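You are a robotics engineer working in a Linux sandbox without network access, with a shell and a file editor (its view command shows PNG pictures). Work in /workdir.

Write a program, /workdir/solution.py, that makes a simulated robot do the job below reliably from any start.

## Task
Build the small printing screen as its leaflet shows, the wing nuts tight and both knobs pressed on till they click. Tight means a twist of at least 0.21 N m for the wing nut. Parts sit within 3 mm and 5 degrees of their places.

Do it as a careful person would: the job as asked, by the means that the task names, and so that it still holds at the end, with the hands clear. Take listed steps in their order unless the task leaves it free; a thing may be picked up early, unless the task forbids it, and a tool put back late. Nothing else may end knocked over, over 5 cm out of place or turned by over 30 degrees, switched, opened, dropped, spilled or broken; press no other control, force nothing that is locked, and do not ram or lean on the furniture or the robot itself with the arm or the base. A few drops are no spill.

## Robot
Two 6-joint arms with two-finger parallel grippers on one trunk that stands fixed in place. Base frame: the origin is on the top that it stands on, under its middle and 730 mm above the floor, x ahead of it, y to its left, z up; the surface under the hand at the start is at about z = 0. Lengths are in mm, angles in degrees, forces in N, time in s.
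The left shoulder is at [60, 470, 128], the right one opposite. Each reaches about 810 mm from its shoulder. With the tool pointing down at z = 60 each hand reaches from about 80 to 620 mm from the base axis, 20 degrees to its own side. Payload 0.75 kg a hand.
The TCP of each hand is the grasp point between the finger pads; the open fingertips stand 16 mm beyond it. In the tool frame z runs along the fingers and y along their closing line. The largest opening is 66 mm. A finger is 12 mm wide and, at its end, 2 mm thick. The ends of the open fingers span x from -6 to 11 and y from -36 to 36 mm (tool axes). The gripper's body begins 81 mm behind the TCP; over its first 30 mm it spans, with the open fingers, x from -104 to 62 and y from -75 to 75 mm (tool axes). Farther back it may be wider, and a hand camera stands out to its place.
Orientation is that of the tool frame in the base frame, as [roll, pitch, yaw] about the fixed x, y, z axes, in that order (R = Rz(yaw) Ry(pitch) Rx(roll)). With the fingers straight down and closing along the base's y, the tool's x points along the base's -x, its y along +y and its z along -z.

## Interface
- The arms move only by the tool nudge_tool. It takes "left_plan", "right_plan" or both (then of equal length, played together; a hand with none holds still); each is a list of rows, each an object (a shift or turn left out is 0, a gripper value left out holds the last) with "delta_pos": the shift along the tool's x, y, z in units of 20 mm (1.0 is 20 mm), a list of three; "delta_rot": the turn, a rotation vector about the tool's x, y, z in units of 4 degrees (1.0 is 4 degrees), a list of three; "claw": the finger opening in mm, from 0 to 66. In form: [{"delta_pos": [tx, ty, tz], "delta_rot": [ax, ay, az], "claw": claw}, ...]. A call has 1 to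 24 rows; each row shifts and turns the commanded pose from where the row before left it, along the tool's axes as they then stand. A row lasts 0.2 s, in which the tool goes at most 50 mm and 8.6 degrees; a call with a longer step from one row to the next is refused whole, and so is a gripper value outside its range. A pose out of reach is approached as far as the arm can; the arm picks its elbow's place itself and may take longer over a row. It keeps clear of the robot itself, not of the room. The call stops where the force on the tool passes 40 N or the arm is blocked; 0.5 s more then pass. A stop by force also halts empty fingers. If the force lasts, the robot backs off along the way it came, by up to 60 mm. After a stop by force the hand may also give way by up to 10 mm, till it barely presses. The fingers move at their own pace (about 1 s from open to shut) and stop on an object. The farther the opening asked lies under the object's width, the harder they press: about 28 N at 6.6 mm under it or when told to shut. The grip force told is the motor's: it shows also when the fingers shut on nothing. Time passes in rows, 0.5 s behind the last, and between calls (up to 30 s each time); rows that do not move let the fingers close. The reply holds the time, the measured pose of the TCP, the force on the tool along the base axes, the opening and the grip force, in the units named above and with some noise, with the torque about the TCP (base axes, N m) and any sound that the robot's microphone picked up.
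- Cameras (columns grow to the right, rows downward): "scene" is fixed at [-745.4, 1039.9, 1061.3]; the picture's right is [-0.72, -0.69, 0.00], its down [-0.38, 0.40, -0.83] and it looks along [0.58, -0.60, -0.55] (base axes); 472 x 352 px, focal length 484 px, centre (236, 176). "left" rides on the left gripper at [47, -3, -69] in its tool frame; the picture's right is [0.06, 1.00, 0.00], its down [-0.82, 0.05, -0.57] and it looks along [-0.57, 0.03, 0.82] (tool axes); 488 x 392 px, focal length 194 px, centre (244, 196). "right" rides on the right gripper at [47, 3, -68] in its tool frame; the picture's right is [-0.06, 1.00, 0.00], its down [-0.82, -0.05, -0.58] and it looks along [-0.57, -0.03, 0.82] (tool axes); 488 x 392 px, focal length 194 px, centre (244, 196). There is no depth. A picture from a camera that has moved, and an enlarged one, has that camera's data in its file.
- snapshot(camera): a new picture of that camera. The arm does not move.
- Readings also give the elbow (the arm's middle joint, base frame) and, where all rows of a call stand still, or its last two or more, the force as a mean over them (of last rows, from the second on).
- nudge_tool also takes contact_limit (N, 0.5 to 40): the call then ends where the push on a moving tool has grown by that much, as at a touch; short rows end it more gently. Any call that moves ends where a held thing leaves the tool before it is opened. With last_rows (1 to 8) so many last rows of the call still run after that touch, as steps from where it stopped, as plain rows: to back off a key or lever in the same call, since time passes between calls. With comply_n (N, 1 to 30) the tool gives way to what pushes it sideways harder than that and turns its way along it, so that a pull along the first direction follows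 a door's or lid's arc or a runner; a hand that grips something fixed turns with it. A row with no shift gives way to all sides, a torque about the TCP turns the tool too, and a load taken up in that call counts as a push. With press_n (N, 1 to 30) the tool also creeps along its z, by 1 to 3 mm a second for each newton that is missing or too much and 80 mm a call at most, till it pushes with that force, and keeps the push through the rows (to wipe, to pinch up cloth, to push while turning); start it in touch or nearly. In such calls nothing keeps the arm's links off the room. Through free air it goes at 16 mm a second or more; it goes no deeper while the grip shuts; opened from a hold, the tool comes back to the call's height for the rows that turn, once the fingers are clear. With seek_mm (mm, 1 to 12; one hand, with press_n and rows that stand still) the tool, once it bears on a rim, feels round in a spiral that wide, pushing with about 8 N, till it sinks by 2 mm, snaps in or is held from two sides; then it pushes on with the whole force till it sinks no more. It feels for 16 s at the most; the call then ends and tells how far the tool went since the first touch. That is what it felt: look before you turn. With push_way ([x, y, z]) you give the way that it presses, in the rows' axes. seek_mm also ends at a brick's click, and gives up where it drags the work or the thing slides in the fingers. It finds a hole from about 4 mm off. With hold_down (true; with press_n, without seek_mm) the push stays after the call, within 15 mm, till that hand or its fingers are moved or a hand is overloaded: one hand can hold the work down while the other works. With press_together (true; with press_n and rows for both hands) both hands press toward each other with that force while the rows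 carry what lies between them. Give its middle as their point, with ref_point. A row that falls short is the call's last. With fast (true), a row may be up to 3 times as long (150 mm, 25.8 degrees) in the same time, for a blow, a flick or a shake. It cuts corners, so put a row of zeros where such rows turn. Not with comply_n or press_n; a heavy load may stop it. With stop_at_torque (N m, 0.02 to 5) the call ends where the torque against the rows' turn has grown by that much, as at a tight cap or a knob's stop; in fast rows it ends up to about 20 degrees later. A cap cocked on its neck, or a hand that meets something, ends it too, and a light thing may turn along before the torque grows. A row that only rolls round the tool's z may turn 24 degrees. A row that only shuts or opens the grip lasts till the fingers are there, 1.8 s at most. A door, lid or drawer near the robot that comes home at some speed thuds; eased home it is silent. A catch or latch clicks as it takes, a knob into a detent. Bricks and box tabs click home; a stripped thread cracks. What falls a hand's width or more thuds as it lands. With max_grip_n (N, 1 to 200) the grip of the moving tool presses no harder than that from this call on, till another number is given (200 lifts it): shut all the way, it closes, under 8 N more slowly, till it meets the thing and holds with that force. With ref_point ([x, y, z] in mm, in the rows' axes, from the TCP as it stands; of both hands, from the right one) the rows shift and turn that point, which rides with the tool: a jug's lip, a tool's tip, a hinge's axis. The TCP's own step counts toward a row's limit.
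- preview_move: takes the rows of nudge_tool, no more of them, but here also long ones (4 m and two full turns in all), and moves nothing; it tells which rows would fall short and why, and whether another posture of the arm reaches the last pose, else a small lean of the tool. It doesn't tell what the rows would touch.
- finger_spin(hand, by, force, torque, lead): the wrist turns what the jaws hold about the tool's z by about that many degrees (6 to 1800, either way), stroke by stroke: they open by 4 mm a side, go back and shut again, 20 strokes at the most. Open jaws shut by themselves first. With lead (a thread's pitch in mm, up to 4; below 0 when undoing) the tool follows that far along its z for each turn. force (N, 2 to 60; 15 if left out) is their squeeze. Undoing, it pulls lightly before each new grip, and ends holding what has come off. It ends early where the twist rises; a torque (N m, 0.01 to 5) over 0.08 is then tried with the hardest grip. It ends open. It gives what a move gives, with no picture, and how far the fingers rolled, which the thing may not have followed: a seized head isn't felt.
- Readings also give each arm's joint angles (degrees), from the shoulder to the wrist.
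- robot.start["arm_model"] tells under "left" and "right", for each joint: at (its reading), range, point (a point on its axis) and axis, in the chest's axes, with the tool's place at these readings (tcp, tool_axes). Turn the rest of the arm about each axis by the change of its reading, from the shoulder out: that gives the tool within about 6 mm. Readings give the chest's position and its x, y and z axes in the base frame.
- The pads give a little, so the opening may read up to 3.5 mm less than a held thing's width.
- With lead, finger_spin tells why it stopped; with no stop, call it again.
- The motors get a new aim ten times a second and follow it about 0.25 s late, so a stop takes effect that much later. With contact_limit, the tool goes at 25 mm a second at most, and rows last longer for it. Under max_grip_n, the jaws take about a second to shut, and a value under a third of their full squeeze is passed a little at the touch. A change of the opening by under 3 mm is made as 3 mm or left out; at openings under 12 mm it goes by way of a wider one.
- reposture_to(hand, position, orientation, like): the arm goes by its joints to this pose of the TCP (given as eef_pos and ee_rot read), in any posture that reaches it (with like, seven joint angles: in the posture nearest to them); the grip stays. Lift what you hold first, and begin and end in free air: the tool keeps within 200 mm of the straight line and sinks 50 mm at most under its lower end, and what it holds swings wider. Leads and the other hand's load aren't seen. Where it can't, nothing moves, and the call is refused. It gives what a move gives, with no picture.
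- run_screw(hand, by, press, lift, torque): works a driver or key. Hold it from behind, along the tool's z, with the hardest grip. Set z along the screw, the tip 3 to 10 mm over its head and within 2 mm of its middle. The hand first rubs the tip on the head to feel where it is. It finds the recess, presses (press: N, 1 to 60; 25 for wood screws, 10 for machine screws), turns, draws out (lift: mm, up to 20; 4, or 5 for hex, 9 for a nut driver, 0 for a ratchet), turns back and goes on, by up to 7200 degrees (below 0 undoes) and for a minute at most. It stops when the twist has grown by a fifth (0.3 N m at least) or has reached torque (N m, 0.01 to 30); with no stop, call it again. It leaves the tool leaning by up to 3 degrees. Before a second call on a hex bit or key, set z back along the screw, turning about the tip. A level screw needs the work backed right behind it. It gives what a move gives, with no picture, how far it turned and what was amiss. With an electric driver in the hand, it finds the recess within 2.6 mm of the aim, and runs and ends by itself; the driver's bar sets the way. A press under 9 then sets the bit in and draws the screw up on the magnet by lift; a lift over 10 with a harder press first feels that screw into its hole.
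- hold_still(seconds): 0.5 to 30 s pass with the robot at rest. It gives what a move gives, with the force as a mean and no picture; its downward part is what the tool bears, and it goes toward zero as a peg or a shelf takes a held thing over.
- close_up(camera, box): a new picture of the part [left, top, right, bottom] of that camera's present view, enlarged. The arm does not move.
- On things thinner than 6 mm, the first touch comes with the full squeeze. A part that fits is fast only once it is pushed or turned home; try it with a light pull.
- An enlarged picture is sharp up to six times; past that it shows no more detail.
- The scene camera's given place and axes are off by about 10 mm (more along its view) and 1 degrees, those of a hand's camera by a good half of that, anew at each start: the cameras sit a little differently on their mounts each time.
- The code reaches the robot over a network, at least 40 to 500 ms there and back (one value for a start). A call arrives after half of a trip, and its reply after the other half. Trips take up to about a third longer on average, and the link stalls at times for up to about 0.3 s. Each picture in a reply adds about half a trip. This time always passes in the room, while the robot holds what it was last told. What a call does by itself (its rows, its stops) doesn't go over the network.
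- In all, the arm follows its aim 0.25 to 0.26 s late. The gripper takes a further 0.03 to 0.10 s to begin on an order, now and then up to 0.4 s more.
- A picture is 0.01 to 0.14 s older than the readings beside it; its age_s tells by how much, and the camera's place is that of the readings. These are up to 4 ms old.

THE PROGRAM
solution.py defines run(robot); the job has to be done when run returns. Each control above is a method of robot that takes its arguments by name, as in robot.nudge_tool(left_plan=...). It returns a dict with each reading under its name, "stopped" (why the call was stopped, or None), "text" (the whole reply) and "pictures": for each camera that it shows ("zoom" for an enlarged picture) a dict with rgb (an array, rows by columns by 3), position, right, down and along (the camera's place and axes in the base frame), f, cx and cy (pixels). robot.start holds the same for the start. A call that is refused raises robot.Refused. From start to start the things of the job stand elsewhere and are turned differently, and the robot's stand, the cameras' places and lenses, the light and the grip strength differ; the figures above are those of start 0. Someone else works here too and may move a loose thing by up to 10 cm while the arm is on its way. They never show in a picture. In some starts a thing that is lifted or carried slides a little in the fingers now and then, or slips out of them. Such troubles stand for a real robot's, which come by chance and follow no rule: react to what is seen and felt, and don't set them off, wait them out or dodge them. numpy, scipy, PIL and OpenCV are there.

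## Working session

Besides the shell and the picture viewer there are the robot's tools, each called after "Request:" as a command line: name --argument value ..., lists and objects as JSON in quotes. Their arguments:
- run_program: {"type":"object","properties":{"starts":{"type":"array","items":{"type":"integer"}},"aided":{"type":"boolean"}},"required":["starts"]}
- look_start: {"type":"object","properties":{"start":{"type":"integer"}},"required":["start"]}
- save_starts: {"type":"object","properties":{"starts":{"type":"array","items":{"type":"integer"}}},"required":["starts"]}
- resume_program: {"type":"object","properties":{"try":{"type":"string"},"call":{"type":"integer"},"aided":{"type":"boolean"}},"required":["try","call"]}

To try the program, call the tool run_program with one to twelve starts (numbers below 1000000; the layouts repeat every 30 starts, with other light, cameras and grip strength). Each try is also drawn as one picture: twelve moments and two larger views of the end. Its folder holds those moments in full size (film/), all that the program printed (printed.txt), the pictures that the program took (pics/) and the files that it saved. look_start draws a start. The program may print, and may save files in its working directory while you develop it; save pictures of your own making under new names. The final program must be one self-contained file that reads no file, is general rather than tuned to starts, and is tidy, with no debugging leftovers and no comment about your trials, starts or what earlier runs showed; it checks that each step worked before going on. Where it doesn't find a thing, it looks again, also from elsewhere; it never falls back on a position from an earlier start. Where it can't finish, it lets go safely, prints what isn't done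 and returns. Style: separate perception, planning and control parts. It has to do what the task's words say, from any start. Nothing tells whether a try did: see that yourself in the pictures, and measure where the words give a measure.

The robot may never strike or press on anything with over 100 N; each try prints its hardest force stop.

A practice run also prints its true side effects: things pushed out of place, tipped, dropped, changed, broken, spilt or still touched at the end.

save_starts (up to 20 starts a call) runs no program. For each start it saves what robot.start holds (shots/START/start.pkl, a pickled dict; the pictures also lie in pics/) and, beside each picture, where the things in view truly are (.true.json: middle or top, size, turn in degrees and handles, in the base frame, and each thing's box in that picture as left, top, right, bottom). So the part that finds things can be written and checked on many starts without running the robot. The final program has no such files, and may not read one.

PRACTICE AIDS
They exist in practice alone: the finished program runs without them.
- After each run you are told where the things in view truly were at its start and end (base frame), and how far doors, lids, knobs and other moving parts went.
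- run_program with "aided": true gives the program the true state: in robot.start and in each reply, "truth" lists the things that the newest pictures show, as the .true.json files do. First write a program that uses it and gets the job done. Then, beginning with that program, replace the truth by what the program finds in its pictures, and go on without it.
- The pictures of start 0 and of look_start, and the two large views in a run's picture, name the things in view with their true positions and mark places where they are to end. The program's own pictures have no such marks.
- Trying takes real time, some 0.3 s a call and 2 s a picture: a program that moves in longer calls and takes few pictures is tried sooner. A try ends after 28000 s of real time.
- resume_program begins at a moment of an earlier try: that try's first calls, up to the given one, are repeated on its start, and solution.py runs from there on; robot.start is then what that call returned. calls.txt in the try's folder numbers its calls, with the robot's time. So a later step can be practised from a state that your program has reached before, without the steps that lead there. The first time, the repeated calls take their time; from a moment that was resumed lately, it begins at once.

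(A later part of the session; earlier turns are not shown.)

View /workdir/pics/m.png

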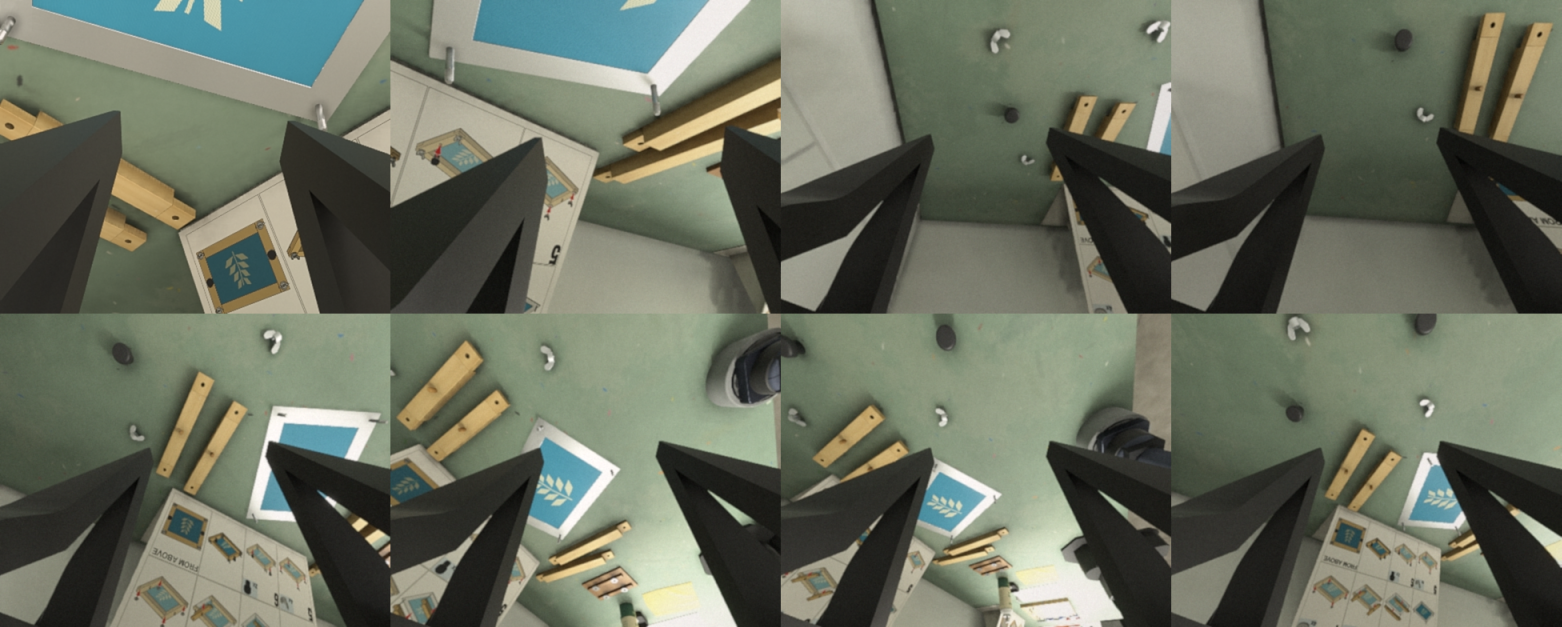

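```bash
cd /workdir && python3 - <<'EOF'
s=open('src/d_calibration.py').read()
a=s.index('        spread = (0.5, 0.5, 0.5, 6, 6, 6)'); b=s.index('        if best.quality > 0.6:')
s=s[:a]+'''        X, along, _ = edge_samples(picture, model, np.eye(4), (), limit=80)
        out = unit(np.cross(along, X - self.given_mount[:3, 3])) * np.sign(X[:, 1:2])
        shifts = np.array(list(itertools.product(range(-20, 21, 2), range(-20, 21, 2), range(-15, 16, 3))), float)
        beside, within = (picture.colours(picture.project(X + way * 1.5 * out + shifts[:, None])).sum(2) for way in (1, -1))
        contrast = np.clip(np.log(beside / within), -0.15, 0.15).mean(1)
        fits = [fit_model([picture], model, shift(*shifts[k]), (0.5, 0.5, 0.5, 8, 8, 8), (2, 1.5, 1, 0.5, 0.3), np.eye(4))
                for k in np.argsort(-contrast)[:4]]
        best = max(fits, key=lambda fit: fit.quality)
'''+s[b:]
s=s.replace("if best.quality > 0.6:","if best.quality > 0.75:")
open('src/d_calibration.py','w').write(s)
s=open('dev/t_survey.py').read()
s=s.replace("for az,r,turn in ((8,300,0),(8,460,0),(35,460,0),(64,460,0),(66,320,0),(38,320,0))","for az,r,lean in ((8,290,-14),(8,390,0),(8,480,12),(33,480,12),(60,480,12),(66,390,0),(37,390,0),(37,290,-14),(66,290,-14))").replace("240,turn,-12 if r>400 else 0","220,0,lean")
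s=s.replace("for y in (-36,36)","for y in (-42,42)").replace("((22,16),(-18,5))","((26,16),(-22,5))")
open('dev/t_survey.py','w').write(s)
EOF
python3 dev/build.py dev/t_survey.py dev/wrap.py; python3 - <<'EOF'
import sys; sys.path.insert(0,'/workdir/dev')
from dv import *
for s in (0,3,26):
  L=pickle.load(open(f'runs/018_start{s}/log.pkl','rb'))
  for side in ('left','right'):
    c=Calibration(side,np.eye(4),L['cals'][side][0]); t=time.time(); q=c.fit_mount(*L['fing'][side][:2]); print(round(q,2),pose_error(c.seen_mount,c.given_mount),round(time.time()-t,2))
R=Room()
for az,r,lean in ((8,290,-14),(8,390,0),(8,480,12),(33,480,12),(60,480,12),(66,390,0),(37,390,0),(37,290,-14),(66,290,-14)):
    q=solve_joints('right',from_shoulder('right',az,r,220,0,lean)); print(q,round(R.clearance('right',q)))
EOF
```

```text
0.22 [0. 0. 0. 0. 0. 0.] 0.19
0.25 [0. 0. 0. 0. 0. 0.] 0.16
0.16 [0. 0. 0. 0. 0. 0.] 0.16
0.24 [0. 0. 0. 0. 0. 0.] 0.16
0.35 [0. 0. 0. 0. 0. 0.] 0.16
0.12 [0. 0. 0. 0. 0. 0.] 0.16
[  8.    -3.93  97.28  -0.   100.65  -0.  ] 57
[ 8.    5.89 84.21  0.   89.9  -0.  ] 68
[ 8.   15.77 71.38  0.   80.85 -0.  ] 78
[33.   15.77 71.38 -0.   80.85  0.  ] 123
[60.   15.77 71.38 -0.   80.85 -0.  ] 57
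[66.    5.89 84.21  0.   89.9   0.  ] 37
[37.    5.89 84.21  0.   89.9   0.  ] 95
[ 37.    -3.93  97.28  -0.   100.65  -0.  ] 62
[ 66.    -3.93  97.28  -0.   100.65   0.  ] 37
```

```bash
cd /workdir && sed -i 's/out = unit(np.cross(along, X - self.given_mount\[:3, 3\]))/out = unit(np.cross(X - self.given_mount[:3, 3], along))/' src/d_calibration.py && python3 dev/build.py dev/t_survey.py dev/wrap.py; python3 - <<'EOF'
import sys; sys.path.insert(0,'/workdir/dev')
from dv import *
for s in (0,3,26):
  L=pickle.load(open(f'runs/018_start{s}/log.pkl','rb'))
  for side in ('left','right'):
    c=Calibration(side,np.eye(4),L['cals'][side][0]); t=time.time(); q=c.fit_mount(*L['fing'][side][:2]); print(round(q,2),pose_error(c.seen_mount,c.given_mount),round(time.time()-t,2))
EOF
```

```text
0.99 [ 0.77 -1.5  -0.5  -0.32  0.82 -0.06] 0.18
0.99 [ 3.47  3.5  -2.75  0.    0.02  0.08] 0.17
0.99 [-1.98 -0.61  2.92 -0.2   0.12 -0.51] 0.18
0.98 [ 8.98  1.97 -2.43  0.08 -0.11  0.35] 0.17
0.99 [-1.56 -2.8  -4.23 -0.21  0.43  0.08] 0.17
0.97 [-0.7  -7.89  5.48  0.53 -0.06  0.43] 0.17
```

Request:
run_program --starts '[1,2,4,7,9,14,19,25,26]' --aided true

```text
start 1: the program ran to its end; ended at 161 s after 132 calls; force stops 0; side effects: none; picture: runs/019_start1/film.png
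truly, at the start (base frame, mm): stencil panel middle [253.0, -48.0, 15.0], turned -18.0 degrees; long frame bar middle [388.0, 299.0, 10.0], turned 169.0 degrees; short frame bar middle [202.0, -291.0, 16.0], turned 180.0 degrees; long frame bar middle [407.0, 186.0, 10.0], turned 172.0 degrees; short frame bar middle [468.0, 25.0, 16.0], turned -98.0 degrees; washer middle [399.0, 446.0, 18.0], turned -78.0 degrees; washer middle [411.0, 387.0, 18.0], turned -78.0 degrees; washer middle [467.0, 460.0, 18.0], turned -78.0 degrees; washer middle [480.0, 401.0, 18.0], turned -78.0 degrees; lifting knob middle [461.0, -185.0, 15.0], turned 7.0 degrees; lifting knob middle [563.0, -261.0, 15.0], turned -51.0 degrees; wing nut middle [347.0, -389.0, 7.0], turned 57.0 degrees; wing nut middle [383.0, -460.0, 7.0], turned 63.0 degrees; wing nut middle [299.0, -220.0, 7.0], turned -147.0 degrees; wing nut middle [434.0, -265.0, 7.0], turned -170.0 degrees; screen leaflet middle [667.0, 31.0, 133.0], turned -94.0 degrees
truly, at the end (base frame, mm): stencil panel middle [253.0, -48.0, 15.0], turned -18.0 degrees; long frame bar middle [388.0, 299.0, 10.0], turned 169.0 degrees; short frame bar middle [202.0, -291.0, 16.0], turned 180.0 degrees; long frame bar middle [407.0, 186.0, 10.0], turned 172.0 degrees; short frame bar middle [468.0, 25.0, 16.0], turned -98.0 degrees; washer middle [411.0, 387.0, 18.0], turned -78.0 degrees; washer middle [467.0, 460.0, 18.0], turned -78.0 degrees; lifting knob middle [461.0, -185.0, 15.0], turned 7.0 degrees; lifting knob middle [563.0, -261.0, 15.0], turned -51.0 degrees; wing nut middle [347.0, -389.0, 7.0], turned 57.0 degrees; wing nut middle [383.0, -460.0, 7.0], turned 63.0 degrees; wing nut middle [299.0, -220.0, 7.0],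 turned -147.0 degrees; wing nut middle [434.0, -265.0, 7.0], turned -170.0 degrees; washer rest middle [439.0, 424.0, 9.0], turned -78.0 degrees; can middle [450.0, 568.0, 68.0], turned -90.0 degrees
truly, parts that move: glue can nozzle slides from 0 (shut) to 3 (open) mm: -0 at the start, -0 to -0 on the way, -0 at the end
fing [np.float64(0.99), np.float64(0.99)] views 18 / 18 miss max 0.7 panel [253.9 -52.8 -18.5]

start 2: the program ran to its end; ended at 165 s after 130 calls; force stops 0; side effects: none; picture: runs/019_start2/film.png
truly, at the start (base frame, mm): stencil panel middle [264.0, 31.0, 15.0], turned -180.0 degrees; long frame bar middle [398.0, 215.0, 10.0], turned -5.0 degrees; short frame bar middle [340.0, -186.0, 16.0], turned 11.0 degrees; long frame bar middle [410.0, 284.0, 10.0], turned 2.0 degrees; short frame bar middle [212.0, -263.0, 16.0], turned 3.0 degrees; washer middle [332.0, 446.0, 18.0], turned -95.0 degrees; washer middle [327.0, 386.0, 18.0], turned -95.0 degrees; washer middle [402.0, 440.0, 18.0], turned -95.0 degrees; washer middle [396.0, 380.0, 18.0], turned -95.0 degrees; lifting knob middle [247.0, -379.0, 15.0], turned -110.0 degrees; lifting knob middle [352.0, -273.0, 15.0], turned -95.0 degrees; wing nut middle [444.0, -80.0, 7.0], turned 176.0 degrees; wing nut middle [578.0, -270.0, 7.0], turned 162.0 degrees; wing nut middle [418.0, -475.0, 7.0], turned -128.0 degrees; wing nut middle [310.0, -398.0, 7.0], turned -99.0 degrees; washer rest middle [364.0, 413.0, 9.0], turned -95.0 degrees
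truly, at the end (base frame, mm): stencil panel middle [264.0, 31.0, 15.0], turned -180.0 degrees; long frame bar middle [398.0, 215.0, 10.0], turned -5.0 degrees; short frame bar middle [340.0, -186.0, 16.0], turned 11.0 degrees; long frame bar middle [410.0, 284.0, 10.0], turned 2.0 degrees; short frame bar middle [212.0, -263.0, 16.0], turned 3.0 degrees; washer middle [332.0, 446.0, 18.0], turned -95.0 degrees; washer middle [327.0, 386.0, 18.0], turned -95.0 degrees; washer middle [402.0, 440.0, 18.0], turned -95.0 degrees; washer middle [396.0, 380.0, 18.0], turned -95.0 degrees; lifting knob middle [247.0, -379.0, 15.0], turned -110.0 degrees; lifting knob middle [352.0, -273.0, 15.0], turned -95.0 degrees; wing nut middle [444.0, -80.0, 7.0], turned 176.0 degrees; wing nut middle [578.0, -270.0, 7.0], turned 162.0 degrees; wing nut middle [418.0, -475.0, 7.0], turned -128.0 degrees; wing nut middle [310.0, -398.0, 7.0], turned -99.0 degrees; glue can nozzle middle [450.0, 568.0, 147.0], slid to -0.0 (shut 0.0, open 3.0)
truly, parts that move: glue can nozzle slides from 0 (shut) to 3 (open) mm: -0 at the start, -0 to -0 on the way, -0 at the end
fing [np.float64(0.99), np.float64(0.99)] views 16 / 18 miss max 1.0 panel [267.8  27.3 179.3]

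start 4: the program ran to its end; ended at 148 s after 130 calls; force stops 0; side effects: none; picture: runs/019_start4/film.png
truly, at the start (base frame, mm): stencil panel middle [413.0, 32.0, 15.0], turned 76.0 degrees; long frame bar middle [167.0, 2.0, 10.0], turned -115.0 degrees; short frame bar middle [436.0, -167.0, 16.0], turned -11.0 degrees; long frame bar middle [342.0, 279.0, 10.0], turned 6.0 degrees; short frame bar middle [400.0, -248.0, 16.0], turned 3.0 degrees; washer middle [332.0, 466.0, 18.0], turned -112.0 degrees; washer middle [309.0, 411.0, 18.0], turned -112.0 degrees; washer middle [397.0, 439.0, 18.0], turned -112.0 degrees; washer middle [374.0, 384.0, 18.0], turned -112.0 degrees; lifting knob middle [251.0, -259.0, 15.0], turned 47.0 degrees; lifting knob middle [460.0, -482.0, 15.0], turned -103.0 degrees; wing nut middle [254.0, -373.0, 7.0], turned -25.0 degrees; wing nut middle [402.0, -351.0, 7.0], turned 20.0 degrees; washer rest middle [353.0, 425.0, 9.0], turned -112.0 degrees; screen leaflet middle [684.0, 20.0, 133.0], turned -90.0 degrees; glue can nozzle middle [450.0, 568.0, 147.0], slid to -0.0 (shut 0.0, open 3.0)
truly, at the end (base frame, mm): stencil panel middle [413.0, 32.0, 15.0], turned 76.0 degrees; long frame bar middle [167.0, 2.0, 10.0], turned -115.0 degrees; short frame bar middle [436.0, -167.0, 16.0], turned -11.0 degrees; long frame bar middle [342.0, 279.0, 10.0], turned 6.0 degrees; short frame bar middle [400.0, -248.0, 16.0], turned 3.0 degrees; washer middle [332.0, 466.0, 18.0], turned -112.0 degrees; washer middle [309.0, 411.0, 18.0], turned -112.0 degrees; washer middle [397.0, 439.0, 18.0], turned -112.0 degrees; washer middle [374.0, 384.0, 18.0], turned -112.0 degrees; lifting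 knob middle [251.0, -259.0, 15.0], turned 47.0 degrees; lifting knob middle [460.0, -482.0, 15.0], turned -103.0 degrees; wing nut middle [144.0, -266.0, 7.0], turned -152.0 degrees; wing nut middle [254.0, -373.0, 7.0], turned -25.0 degrees; wing nut middle [402.0, -351.0, 7.0], turned 20.0 degrees; wing nut middle [109.0, -198.0, 7.0], turned -61.0 degrees; glue can nozzle middle [450.0, 568.0, 147.0], slid to -0.0 (shut 0.0, open 3.0)
truly, parts that move: glue can nozzle slides from 0 (shut) to 3 (open) mm: -0 at the start, -0 to -0 on the way, -0 at the end
fing [np.float64(0.97), np.float64(0.97)] views 18 / 18 miss max 0.9 panel [405.2  32.2  76.3]

start 7: the program ran to its end; ended at 141 s after 132 calls; force stops 0; side effects: none; picture: runs/019_start7/film.png
truly, at the start (base frame, mm): stencil panel middle [298.0, 8.0, 15.0], turned 158.0 degrees; long frame bar middle [271.0, 230.0, 10.0], turned -7.0 degrees; short frame bar middle [414.0, -190.0, 16.0], turned -2.0 degrees; long frame bar middle [515.0, 111.0, 10.0], turned -77.0 degrees; short frame bar middle [385.0, -245.0, 16.0], turned -2.0 degrees; washer middle [487.0, 421.0, 18.0], turned -117.0 degrees; washer middle [460.0, 367.0, 18.0], turned -117.0 degrees; washer middle [550.0, 389.0, 18.0], turned -117.0 degrees; washer middle [522.0, 335.0, 18.0], turned -117.0 degrees; lifting knob middle [194.0, -240.0, 15.0], turned -158.0 degrees; lifting knob middle [311.0, -482.0, 15.0], turned 72.0 degrees; wing nut middle [255.0, -323.0, 7.0], turned -94.0 degrees; wing nut middle [210.0, -290.0, 7.0], turned -26.0 degrees; wing nut middle [316.0, -381.0, 7.0], turned 73.0 degrees; screen leaflet middle [670.0, 29.0, 133.0], turned -90.0 degrees; washer rest middle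 [505.0, 378.0, 9.0], turned -117.0 degrees
truly, at the end (base frame, mm): stencil panel middle [298.0, 8.0, 15.0], turned 158.0 degrees; long frame bar middle [271.0, 230.0, 10.0], turned -7.0 degrees; short frame bar middle [414.0, -190.0, 16.0], turned -2.0 degrees; long frame bar middle [515.0, 111.0, 10.0], turned -77.0 degrees; short frame bar middle [385.0, -245.0, 16.0], turned -2.0 degrees; washer middle [487.0, 421.0, 18.0], turned -117.0 degrees; washer middle [460.0, 367.0, 18.0], turned -117.0 degrees; washer middle [550.0, 389.0, 18.0], turned -117.0 degrees; washer middle [522.0, 335.0, 18.0], turned -117.0 degrees; lifting knob middle [194.0, -240.0, 15.0], turned -158.0 degrees; lifting knob middle [311.0, -482.0, 15.0], turned 72.0 degrees; wing nut middle [518.0, -315.0, 7.0], turned -121.0 degrees; wing nut middle [255.0, -323.0, 7.0], turned -94.0 degrees; wing nut middle [210.0, -290.0, 7.0], turned -26.0 degrees; wing nut middle [316.0, -381.0, 7.0], turned 73.0 degrees; glue can nozzle middle [450.0, 568.0, 147.0], slid to -0.0 (shut 0.0, open 3.0)
truly, parts that move: glue can nozzle slides from 0 (shut) to 3 (open) mm: -0 at the start, -0 to -0 on the way, -0 at the end
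fing [np.float64(0.99), np.float64(0.99)] views 17 / 18 miss max 1.0 panel [298.9   6.  158.3]

start 9: the program ran to its end; ended at 156 s after 130 calls; force stops 0; side effects: none; picture: runs/019_start9/film.png
truly, at the start (base frame, mm): stencil panel middle [362.0, -45.0, 15.0], turned -79.0 degrees; long frame bar middle [340.0, 152.0, 10.0], turned 6.0 degrees; short frame bar middle [431.0, -241.0, 16.0], turned 2.0 degrees; long frame bar middle [368.0, 231.0, 10.0], turned -176.0 degrees; short frame bar middle [361.0, -385.0, 16.0], turned -39.0 degrees; washer middle [280.0, 377.0, 18.0], turned -77.0 degrees; washer middle [293.0, 318.0, 18.0], turned -77.0 degrees; washer middle [348.0, 393.0, 18.0], turned -77.0 degrees; washer middle [362.0, 334.0, 18.0], turned -77.0 degrees; lifting knob middle [266.0, -522.0, 15.0], turned -128.0 degrees; lifting knob middle [624.0, -437.0, 15.0], turned -138.0 degrees; wing nut middle [172.0, -363.0, 7.0], turned 146.0 degrees; wing nut middle [155.0, -310.0, 7.0], turned -114.0 degrees; wing nut middle [541.0, -307.0, 7.0], turned 65.0 degrees; screen leaflet middle [664.0, -22.0, 133.0], turned -91.0 degrees; washer rest middle [321.0, 355.0, 9.0], turned -77.0 degrees
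truly, at the end (base frame, mm): stencil panel middle [362.0, -45.0, 15.0], turned -79.0 degrees; long frame bar middle [340.0, 152.0, 10.0], turned 6.0 degrees; short frame bar middle [431.0, -241.0, 16.0], turned 2.0 degrees; long frame bar middle [368.0, 231.0, 10.0], turned -176.0 degrees; short frame bar middle [361.0, -385.0, 16.0], turned -39.0 degrees; washer middle [280.0, 377.0, 18.0], turned -77.0 degrees; washer middle [293.0, 318.0, 18.0], turned -77.0 degrees; washer middle [348.0, 393.0, 18.0], turned -77.0 degrees; washer middle [362.0, 334.0, 18.0], turned -77.0 degrees; lifting knob middle [266.0, -522.0, 15.0], turned -128.0 degrees; lifting knob middle [624.0, -437.0, 15.0], turned -138.0 degrees; wing nut middle [496.0, -532.0, 7.0], turned 74.0 degrees; wing nut middle [172.0, -363.0, 7.0], turned 146.0 degrees; wing nut middle [155.0, -310.0, 7.0], turned -114.0 degrees; wing nut middle [541.0, -307.0, 7.0], turned 65.0 degrees; glue can nozzle middle [450.0, 518.0, 147.0], slid to -0.0 (shut 0.0, open 3.0)
truly, parts that move: glue can nozzle slides from 0 (shut) to 3 (open) mm: -0 at the start, -0 to -0 on the way, -0 at the end
fing [np.float64(0.99), np.float64(0.97)] views 18 / 18 miss max 0.8 panel [364.  -48.6 -79. ]

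start 14: the program ran to its end; ended at 147 s after 132 calls; force stops 0; side effects: none; picture: runs/019_start14/film.png
truly, at the start (base frame, mm): stencil panel middle [202.0, -64.0, 15.0], turned -106.0 degrees; long frame bar middle [353.0, 186.0, 10.0], turned 169.0 degrees; short frame bar middle [472.0, -244.0, 16.0], turned -90.0 degrees; long frame bar middle [413.0, 278.0, 10.0], turned -5.0 degrees; short frame bar middle [537.0, -94.0, 16.0], turned -99.0 degrees; washer middle [401.0, 430.0, 18.0], turned -101.0 degrees; washer middle [390.0, 371.0, 18.0], turned -101.0 degrees; washer middle [470.0, 417.0, 18.0], turned -101.0 degrees; washer middle [459.0, 358.0, 18.0], turned -101.0 degrees; lifting knob middle [403.0, -63.0, 15.0], turned -144.0 degrees; lifting knob middle [360.0, -484.0, 15.0], turned 42.0 degrees; wing nut middle [391.0, -366.0, 7.0], turned 53.0 degrees; wing nut middle [379.0, -167.0, 7.0], turned -51.0 degrees; wing nut middle [131.0, -301.0, 7.0], turned -91.0 degrees; wing nut middle [487.0, -525.0, 7.0], turned 145.0 degrees; washer rest middle [430.0, 394.0, 9.0], turned -101.0 degrees
truly, at the end (base frame, mm): stencil panel middle [202.0, -64.0, 15.0], turned -106.0 degrees; long frame bar middle [353.0, 186.0, 10.0], turned 169.0 degrees; short frame bar middle [472.0, -244.0, 16.0], turned -90.0 degrees; long frame bar middle [413.0, 278.0, 10.0], turned -5.0 degrees; short frame bar middle [537.0, -94.0, 16.0], turned -99.0 degrees; washer middle [401.0, 430.0, 18.0], turned -101.0 degrees; washer middle [390.0, 371.0, 18.0], turned -101.0 degrees; washer middle [470.0, 417.0, 18.0], turned -101.0 degrees; washer middle [459.0, 358.0, 18.0], turned -101.0 degrees; lifting knob middle [403.0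, -63.0, 15.0], turned -144.0 degrees; lifting knob middle [360.0, -484.0, 15.0], turned 42.0 degrees; wing nut middle [391.0, -366.0, 7.0], turned 53.0 degrees; wing nut middle [379.0, -167.0, 7.0], turned -51.0 degrees; wing nut middle [131.0, -301.0, 7.0], turned -91.0 degrees; wing nut middle [487.0, -525.0, 7.0], turned 145.0 degrees; glue can nozzle middle [450.0, 568.0, 147.0], slid to -0.0 (shut 0.0, open 3.0)
truly, parts that move: glue can nozzle slides from 0 (shut) to 3 (open) mm: -0 at the start, -0 to -0 on the way, -0 at the end
fing [np.float64(0.96), np.float64(0.99)] views 18 / 18 miss max 0.7 panel [ 205.   -64.7 -106.1]

start 19: the program ran to its end; ended at 160 s after 132 calls; force stops 0; side effects: none; picture: runs/019_start19/film.png
truly, at the start (base frame, mm): stencil panel middle [271.0, 13.0, 15.0], turned 4.0 degrees; long frame bar middle [386.0, 179.0, 10.0], turned 10.0 degrees; short frame bar middle [449.0, -139.0, 16.0], turned 0.0 degrees; long frame bar middle [366.0, 282.0, 10.0], turned 9.0 degrees; short frame bar middle [459.0, -221.0, 16.0], turned 11.0 degrees; washer middle [275.0, 456.0, 18.0], turned -94.0 degrees; washer middle [270.0, 396.0, 18.0], turned -94.0 degrees; washer middle [345.0, 450.0, 18.0], turned -94.0 degrees; washer middle [340.0, 391.0, 18.0], turned -94.0 degrees; lifting knob middle [510.0, -54.0, 15.0], turned 27.0 degrees; lifting knob middle [371.0, -356.0, 15.0], turned 5.0 degrees; wing nut middle [430.0, -368.0, 7.0], turned -98.0 degrees; wing nut middle [448.0, -69.0, 7.0], turned -172.0 degrees; wing nut middle [172.0, -196.0, 7.0], turned -117.0 degrees; screen leaflet middle [684.0, 20.0, 133.0], turned -90.0 degrees; washer rest middle [307.0, 423.0, 9.0], turned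 -94.0 degrees
truly, at the end (base frame, mm): stencil panel middle [271.0, 13.0, 15.0], turned 4.0 degrees; long frame bar middle [386.0, 179.0, 10.0], turned 10.0 degrees; short frame bar middle [449.0, -139.0, 16.0], turned 0.0 degrees; long frame bar middle [366.0, 282.0, 10.0], turned 9.0 degrees; short frame bar middle [459.0, -221.0, 16.0], turned 11.0 degrees; washer middle [275.0, 456.0, 18.0], turned -94.0 degrees; washer middle [270.0, 396.0, 18.0], turned -94.0 degrees; washer middle [345.0, 450.0, 18.0], turned -94.0 degrees; washer middle [340.0, 391.0, 18.0], turned -94.0 degrees; lifting knob middle [510.0, -54.0, 15.0], turned 27.0 degrees; lifting knob middle [371.0, -356.0, 15.0], turned 5.0 degrees; wing nut middle [430.0, -368.0, 7.0], turned -98.0 degrees; wing nut middle [147.0, -322.0, 7.0], turned -15.0 degrees; wing nut middle [448.0, -69.0, 7.0], turned -172.0 degrees; wing nut middle [172.0, -196.0, 7.0], turned -117.0 degrees; glue can nozzle middle [450.0, 568.0, 147.0], slid to -0.0 (shut 0.0, open 3.0)
truly, parts that move: glue can nozzle slides from 0 (shut) to 3 (open) mm: -0 at the start, -0 to -0 on the way, -0 at the end
fing [np.float64(0.98), np.float64(0.97)] views 17 / 18 miss max 1.0 panel [272.1  11.8   4.4]

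start 25: the program ran to its end; ended at 120 s after 121 calls; force stops 0; side effects: none; picture: runs/019_start25/film.png
truly, at the start (base frame, mm): stencil panel middle [221.0, -228.0, 15.0], turned 170.0 degrees; long frame bar middle [402.0, -8.0, 10.0], turned -21.0 degrees; short frame bar middle [467.0, -262.0, 16.0], turned -112.0 degrees; long frame bar middle [380.0, 111.0, 10.0], turned -1.0 degrees; short frame bar middle [252.0, -666.0, 16.0], turned 165.0 degrees; washer middle [208.0, 260.0, 18.0], turned -95.0 degrees; washer middle [203.0, 200.0, 18.0], turned -95.0 degrees; washer middle [277.0, 254.0, 18.0], turned -95.0 degrees; washer middle [273.0, 195.0, 18.0], turned -95.0 degrees; lifting knob middle [400.0, -612.0, 15.0], turned 130.0 degrees; lifting knob middle [372.0, -448.0, 15.0], turned -42.0 degrees; wing nut middle [322.0, -523.0, 7.0], turned -8.0 degrees; wing nut middle [190.0, -412.0, 7.0], turned -154.0 degrees; wing nut middle [270.0, -447.0, 7.0], turned 146.0 degrees; wing nut middle [484.0, -631.0, 7.0], turned -35.0 degrees; glue can nozzle middle [450.0, 368.0, 147.0], slid to -0.0 (shut 0.0, open 3.0)
truly, at the end (base frame, mm): stencil panel middle [221.0, -228.0, 15.0], turned 170.0 degrees; long frame bar middle [402.0, -8.0, 10.0], turned -21.0 degrees; short frame bar middle [467.0, -262.0, 16.0], turned -112.0 degrees; long frame bar middle [380.0, 111.0, 10.0], turned -1.0 degrees; short frame bar middle [252.0, -666.0, 16.0], turned 165.0 degrees; washer middle [208.0, 260.0, 18.0], turned -95.0 degrees; washer middle [203.0, 200.0, 18.0], turned -95.0 degrees; washer middle [277.0, 254.0, 18.0], turned -95.0 degrees; washer middle [273.0, 195.0, 18.0], turned -95.0 degrees; lifting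 knob middle [400.0, -612.0, 15.0], turned 130.0 degrees; lifting knob middle [372.0, -448.0, 15.0], turned -42.0 degrees; wing nut middle [322.0, -523.0, 7.0], turned -8.0 degrees; wing nut middle [190.0, -412.0, 7.0], turned -154.0 degrees; wing nut middle [270.0, -447.0, 7.0], turned 146.0 degrees; wing nut middle [484.0, -631.0, 7.0], turned -35.0 degrees; can middle [450.0, 368.0, 68.0], turned -90.0 degrees
truly, parts that move: glue can nozzle slides from 0 (shut) to 3 (open) mm: -0 at the start, -0 to -0 on the way, -0 at the end
fing [np.float64(0.97), np.float64(0.99)] views 15 / 15 miss max 0.9 panel [ 228.2 -229.6  169.8]

start 26: the program ran to its end; ended at 175 s after 130 calls; force stops 0; side effects: none; picture: runs/019_start26/film.png
truly, at the start (base frame, mm): stencil panel middle [408.0, 36.0, 15.0], turned -153.0 degrees; long frame bar middle [421.0, 228.0, 10.0], turned 5.0 degrees; short frame bar middle [470.0, -162.0, 16.0], turned 3.0 degrees; long frame bar middle [504.0, 291.0, 10.0], turned 178.0 degrees; short frame bar middle [463.0, -234.0, 16.0], turned -175.0 degrees; washer middle [409.0, 452.0, 18.0], turned -82.0 degrees; washer middle [417.0, 393.0, 18.0], turned -82.0 degrees; washer middle [478.0, 462.0, 18.0], turned -82.0 degrees; washer middle [486.0, 402.0, 18.0], turned -82.0 degrees; lifting knob middle [195.0, -268.0, 15.0], turned 59.0 degrees; lifting knob middle [406.0, -370.0, 15.0], turned -83.0 degrees; wing nut middle [296.0, -410.0, 7.0], turned 145.0 degrees; wing nut middle [268.0, -179.0, 7.0], turned 69.0 degrees; wing nut middle [133.0, -351.0, 7.0], turned 97.0 degrees; screen leaflet middle [684.0, 20.0, 133.0], turned -90.0 degrees; washer rest middle [448.0, 427.0, 9.0], turned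 -82.0 degrees
truly, at the end (base frame, mm): stencil panel middle [408.0, 36.0, 15.0], turned -153.0 degrees; long frame bar middle [421.0, 228.0, 10.0], turned 5.0 degrees; short frame bar middle [470.0, -162.0, 16.0], turned 3.0 degrees; long frame bar middle [504.0, 291.0, 10.0], turned 178.0 degrees; short frame bar middle [463.0, -234.0, 16.0], turned -175.0 degrees; washer middle [409.0, 452.0, 18.0], turned -82.0 degrees; washer middle [417.0, 393.0, 18.0], turned -82.0 degrees; washer middle [478.0, 462.0, 18.0], turned -82.0 degrees; washer middle [486.0, 402.0, 18.0], turned -82.0 degrees; lifting knob middle [195.0, -268.0, 15.0], turned 59.0 degrees; lifting knob middle [406.0, -370.0, 15.0], turned -83.0 degrees; wing nut middle [516.0, -308.0, 7.0], turned -113.0 degrees; wing nut middle [296.0, -410.0, 7.0], turned 145.0 degrees; wing nut middle [268.0, -179.0, 7.0], turned 69.0 degrees; wing nut middle [133.0, -351.0, 7.0], turned 97.0 degrees; washer rest middle [448.0, 427.0, 9.0], turned -82.0 degrees
truly, parts that move: glue can nozzle slides from 0 (shut) to 3 (open) mm: -0 at the start, -0 to -0 on the way, -0 at the end
fing [np.float64(0.98), np.float64(0.94)] views 17 / 18 miss max 2.0 panel [ 415.5   37.5 -152.4]
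```

```bash
cd /workdir && cat >> dev/dv.py <<'EOF'
def cal_of(L,side):
    c=Calibration(side,np.eye(4),L['cals'][side][0]); c.seen_mount,c.errors=L['cals'][side][1:]; return c
def pic_of(c,d,gap):
    q=c.joints_of_picture(d); T=c.tool(q); p=Picture(d,T@c.mount(),finger_blockers(T,gap)); p.q,p.tool,p.side=q,T,c.side; return p
def survey(folder):
    L=pickle.load(open(folder+'/log.pkl','rb')); C={s:cal_of(L,s) for s in ('left','right')}
    truth={}
    for t in L['truth']:
        if 'centre' in t: truth[t['name'],tuple(t['centre'])]=t
    return [pic_of(C[s],d,g) for s,d,g in L['survey']],list(truth.values()),L
SURVEYS=sorted(glob.glob('/workdir/runs/019_start*'))+['/workdir/runs/018_start0','/workdir/runs/018_start3']
EOF
cat > /tmp/p.py <<'EOF'
import sys; sys.path.insert(0,'/workdir/dev')
from dv import *
ims=[]
for f in SURVEYS:
    P,truth,L=survey(f)
    for side in ('left','right'):
        st={}; tab=[]
        for p in P:
            if p.side!=side: continue
            im=cv2.GaussianBlur(p.rgb.astype(np.float32),(0,0),.8)+4; lg=np.log(im); F=np.dstack([lg[...,0]-lg[...,1],lg[...,2]-lg[...,1],lg[...,1]])
            m=(F[...,0]<-.06)&(F[...,1]<0)&(F[...,2]>3.9); m[165:]=0; t=np.median(F[m],0); tab.append(t)
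            for th in truth:
                c=np.array(th['centre']); nm=th['name']
                if nm=='washer': c=c+[7,0,1]
                if nm=='washer rest': c[2]=8
                if 'bar' in nm: c=c+rot_z(th['yaw'])@[40,0,0]; c[2]=15; nm='bar'
                if nm=='stencil panel': c=np.r_[apply(L['panel'],[0,86,2])]; 
                if nm in('screen leaflet','can','glue can nozzle') or not p.shows(c[None],8)[0] or norm(c-p.camera[:3,3])>420: continue
                u,v=p.project(c).astype(int); W=F[v-3:v+4,u-3:u+4].reshape(-1,3)-t
                if nm in('wing nut','washer'): W=W[W[:,2]>=np.percentile(W[:,2],70)]
                st.setdefault(nm,[]).append(np.median(W,0))
        print(f[-2:],side[0],'tab',np.median(tab,0),np.std(tab,0)[:2],' '.join(k.split()[-1][:4]+str(np.median(v,0)) for k,v in sorted(st.items())))
EOF
python3 /tmp/p.py
```

```text
t1 l tab [-0.09 -0.16  4.95] [0.01 0.01] bar[ 0.26 -0.21  0.2 ] pane[0.11 0.11 0.19] wash[0.1  0.09 0.06] rest[ 0.37 -0.23 -0.22] nut[ 0.08  0.11 -0.03]
t1 r tab [-0.12 -0.14  4.85] [0.01 0.  ] bar[ 0.25 -0.19  0.26] knob[ 0.11  0.12 -0.79] pane[0.12 0.11 0.39] nut[0.09 0.11 0.26]
14 l tab [-0.08 -0.22  4.9 ] [0.01 0.02] bar[ 0.25 -0.22  0.19] knob[ 0.1   0.13 -0.85] pane[0.11 0.11 0.11] wash[ 0.11  0.1  -0.  ] rest[ 0.37 -0.23 -0.24] nut[0.09 0.16 0.44]
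14 r tab [-0.09 -0.17  4.84] [0. 0.] bar[ 0.26 -0.22  0.25] knob[ 0.1   0.13 -0.89] pane[0.11 0.13 0.26] nut[0.09 0.13 0.25]
19 l tab [-0.09 -0.2   5.  ] [0.01 0.01] bar[ 0.25 -0.2   0.21] pane[0.1  0.12 0.22] wash[0.1  0.09 0.07] rest[ 0.35 -0.22 -0.4 ] nut[0.09 0.1  0.06]
19 r tab [-0.13 -0.18  4.91] [0.01 0.01] bar[ 0.25 -0.2   0.25] knob[ 0.1   0.12 -0.77] pane[0.1  0.15 0.54] nut[0.1  0.14 0.37]
t2 l tab [-0.16 -0.08  5.  ] [0.01 0.01] bar[ 0.25 -0.19  0.25] cali[ 0.28 -0.75  0.22] pane[0.11 0.1  0.16] tray[ 0.13  0.13 -0.65] wash[0.11 0.09 0.17] rest[ 0.35 -0.21 -0.21] nut[ 0.04  0.07 -0.27]
t2 r tab [-0.15 -0.1   4.74] [0.01 0.  ] bar[ 0.26 -0.2   0.31] knob[ 0.11  0.13 -0.71] pane[0.13 0.12 0.44] nut[0.1  0.11 0.33]
25 l tab [-0.11 -0.11  4.73] [0.01 0.01] bar[ 0.26 -0.23  0.22] wash[ 0.12  0.1  -0.02] rest[ 0.37 -0.24 -0.33]
25 r tab [-0.14 -0.1   4.82] [0.01 0.01] bar[ 0.25 -0.22  0.19] knob[ 0.09  0.12 -0.81] pane[0.1  0.11 0.37] nut[0.1  0.12 0.29]
26 l tab [-0.08 -0.18  5.14] [0.   0.01] bar[ 0.23 -0.19  0.11] pane[ 0.11  0.09 -0.06] wash[0.11 0.13 0.27] rest[ 0.3  -0.14 -0.05]
26 r tab [-0.1  -0.19  4.96] [0.01 0.01] bar[ 0.25 -0.2   0.15] knob[ 0.09  0.11 -0.88] pane[0.1  0.18 0.56] nut[0.09 0.12 0.26]
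t4 l tab [-0.08 -0.16  4.95] [0.01 0.01] bar[ 0.25 -0.21  0.17] cali[ 0.19 -0.67  0.28] pane[0.1  0.1  0.06] tray[ 0.14  0.02 -0.13] wash[ 0.22  0.   -0.09] rest[ 0.35 -0.17 -0.35]
t4 r tab [-0.12 -0.19  4.68] [0.01 0.  ] bar[ 0.26 -0.22  0.33] knob[ 0.11  0.13 -0.83] pane[0.11 0.12 0.44] nut[0.1  0.12 0.36]
t7 l tab [-0.06 -0.22  4.81] [0.   0.01] bar[ 0.27 -0.2   0.25] cali[ 0.21 -0.54  0.5 ] pane[0.12 0.1  0.02] tray[0.11 0.15 0.63] wash[0.12 0.1  0.03] rest[ 0.4  -0.23 -0.25]
t7 r tab [-0.08 -0.21  4.74] [0.01 0.  ] bar[ 0.26 -0.21  0.31] knob[ 0.13  0.13 -0.77] pane[0.11 0.13 0.35] nut[0.09 0.12 0.21]
t9 l tab [-0.1  -0.13  5.19] [0.01 0.01] bar[ 0.19 -0.18  0.21] pane[0.1  0.09 0.05] wash[0.09 0.12 0.19] rest[ 0.28 -0.1  -0.09]
t9 r tab [-0.09 -0.17  5.  ] [0.01 0.01] bar[ 0.24 -0.21  0.2 ] knob[ 0.09  0.11 -0.99] pane[0.1  0.17 0.55] nut[0.08 0.12 0.16]
t0 l tab [-0.07 -0.18  4.88] [0.   0.01] bar[ 0.26 -0.21  0.21] cali[ 0.25 -0.64  0.5 ] pane[0.11 0.1  0.05] tray[0.13 0.12 0.27] wash[0.13 0.15 0.51] rest[ 0.32 -0.12  0.14] nut[0.1  0.11 0.13]
t0 r tab [-0.11 -0.16  4.65] [0.01 0.  ] bar[ 0.25 -0.21  0.38] knob[ 0.11  0.13 -0.8 ] pane[0.11 0.1  0.27] nut[0.1  0.12 0.36]
t3 l tab [-0.14 -0.11  5.23] [0.   0.01] bar[ 0.18 -0.18  0.24] knob[ 0.09  0.12 -0.81] pane[0.12 0.11 0.25] wash[0.1  0.1  0.11] rest[ 0.35 -0.21 -0.27]
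t3 r tab [-0.18 -0.08  4.97] [0. 0.] bar[ 0.24 -0.2   0.22] knob[ 0.1   0.12 -0.6 ] pane[0.13 0.12 0.52] nut[0.1  0.1  0.26]
```

```bash
cd /workdir && cat > dev/dims.py <<'EOF'
import sys; sys.path.insert(0,'/workdir/dev')
from dv import *
from scipy.optimize import minimize
_,truth,L=survey('runs/018_start0'); C={s:cal_of(L,s) for s in ('left','right')}
def Z(n,side): return pic_of(C[side],load(f'runs/007_start0/pics/{n:03d}_zoom.png'),66)
LYING=pose(rot_x(90),(0,0,7))
def centre(p,z): return p.on_plane(p.size/2,z)
def best(p,m,starts,spread=(1,1,10,8,8,2)):
    fs=[fit_model([p],m,T,spread,(6,4,2.5,1.5,1,.5)) for T in starts]; return max(fs,key=lambda f:f.quality)
def cost(p,m,T):
    X,al,w=edge_samples(p,m,T,(),600); W=apply(T,X); e,n,c=match_edges(p,W,al@T[:3,:3].T,7); r=((e-p.project(W))*n).sum(1)
    return (w*np.where(c>.3,np.log1p((r/.8)**2),3)).sum()/w.sum()
def tune(make,x0,obs,spread,it=250):
    obs=[list(o) for o in obs]
    def f(x):
        m=make(x); return np.mean([cost(p,m,fit_model([p],m,T,spread,(.5,.3),prior).pose) for p,T,prior in obs])
    x=np.array(x0,float)
    for step in (.5,.25,.12,.06):
        c=f(x)
        for rep in range(2):
            for k in range(len(x)):
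                for s in (step,-step):
                    y=x.copy(); y[k]+=s; cy=f(y)
                    if cy<c: x,c=y,cy; break
            for o in obs: o[1]=fit_model([o[0]],make(x),o[1],spread,(.5,.3),o[2]).pose
    print(x,round(c,3)); return x,obs
if __name__=='__main__':
    ims=[]
    def show(p,m,f): ims.append(draw(p,[(m,f.pose)],1)); print(round(f.quality,2),f.count,f.pose[:3,3],vector_of(f.pose[:3,:3]))
    for n in (4,10):
        p=Z(n,'right'); c=centre(p,7); m=nut_model()
        show(p,m,best(p,m,[flat_pose(c[0],c[1],a)@shift(y=9)@LYING for a in range(0,360,30)],(10,10,20,8,8,2)))
    p=Z(15,'right'); m=knob_model(); show(p,m,best(p,m,[shift(*centre(p,15)[:2])]))
    p=Z(19,'right'); m=PANEL; show(p,m,best(p,m,[L['panel']]))
    for n in (24,27):
        p=Z(n,'right'); m=bar_model(100,10,True); show(p,m,best(p,m,[flat_pose(205+dx,-179+dy,25) for dx in (-4,0,4) for dy in (-4,0,4)],(1,1,2,8,8,2)))
    p=Z(32,'left'); m=washer_model(); show(p,m,best(p,m,[shift(*centre(p,19)[:2],17)]))
    for n in (36,40):
        p=Z(n,'left'); m=bar_model(130,0,False); show(p,m,best(p,m,[flat_pose(412+dx,227+dy,0) for dx in (-4,0,4) for dy in (-4,0,4)],(1,1,2,8,8,2)))
    sheet(ims,3)
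EOF
python3 dev/dims.py
```

```text
0.63 272 [ 394.94 -156.25    8.55] [ 24.93 104.88 119.52]
0.65 270 [ 341.51 -275.01    9.6 ] [  18.66 -117.83 -118.72]
0.86 257 [ 287.42 -352.45   -0.57] [ 0.13  1.7  -6.53]
0.89 302 [304.14  35.29   0.73] [  0.31  -0.09 -85.87]
0.0 0 [ 201. -183.    0.] [ 0.  0. 25.]
0.0 0 [ 201. -183.    0.] [ 0.  0. 25.]
0.87 350 [316.14 375.91  18.29] [ 0.05 -0.44 -0.25]
0.95 263 [411.58 225.24   2.09] [ 0.13 -0.71 -0.47]
0.96 261 [411.61 224.94   1.18] [-0.29  0.05 -0.53]
```

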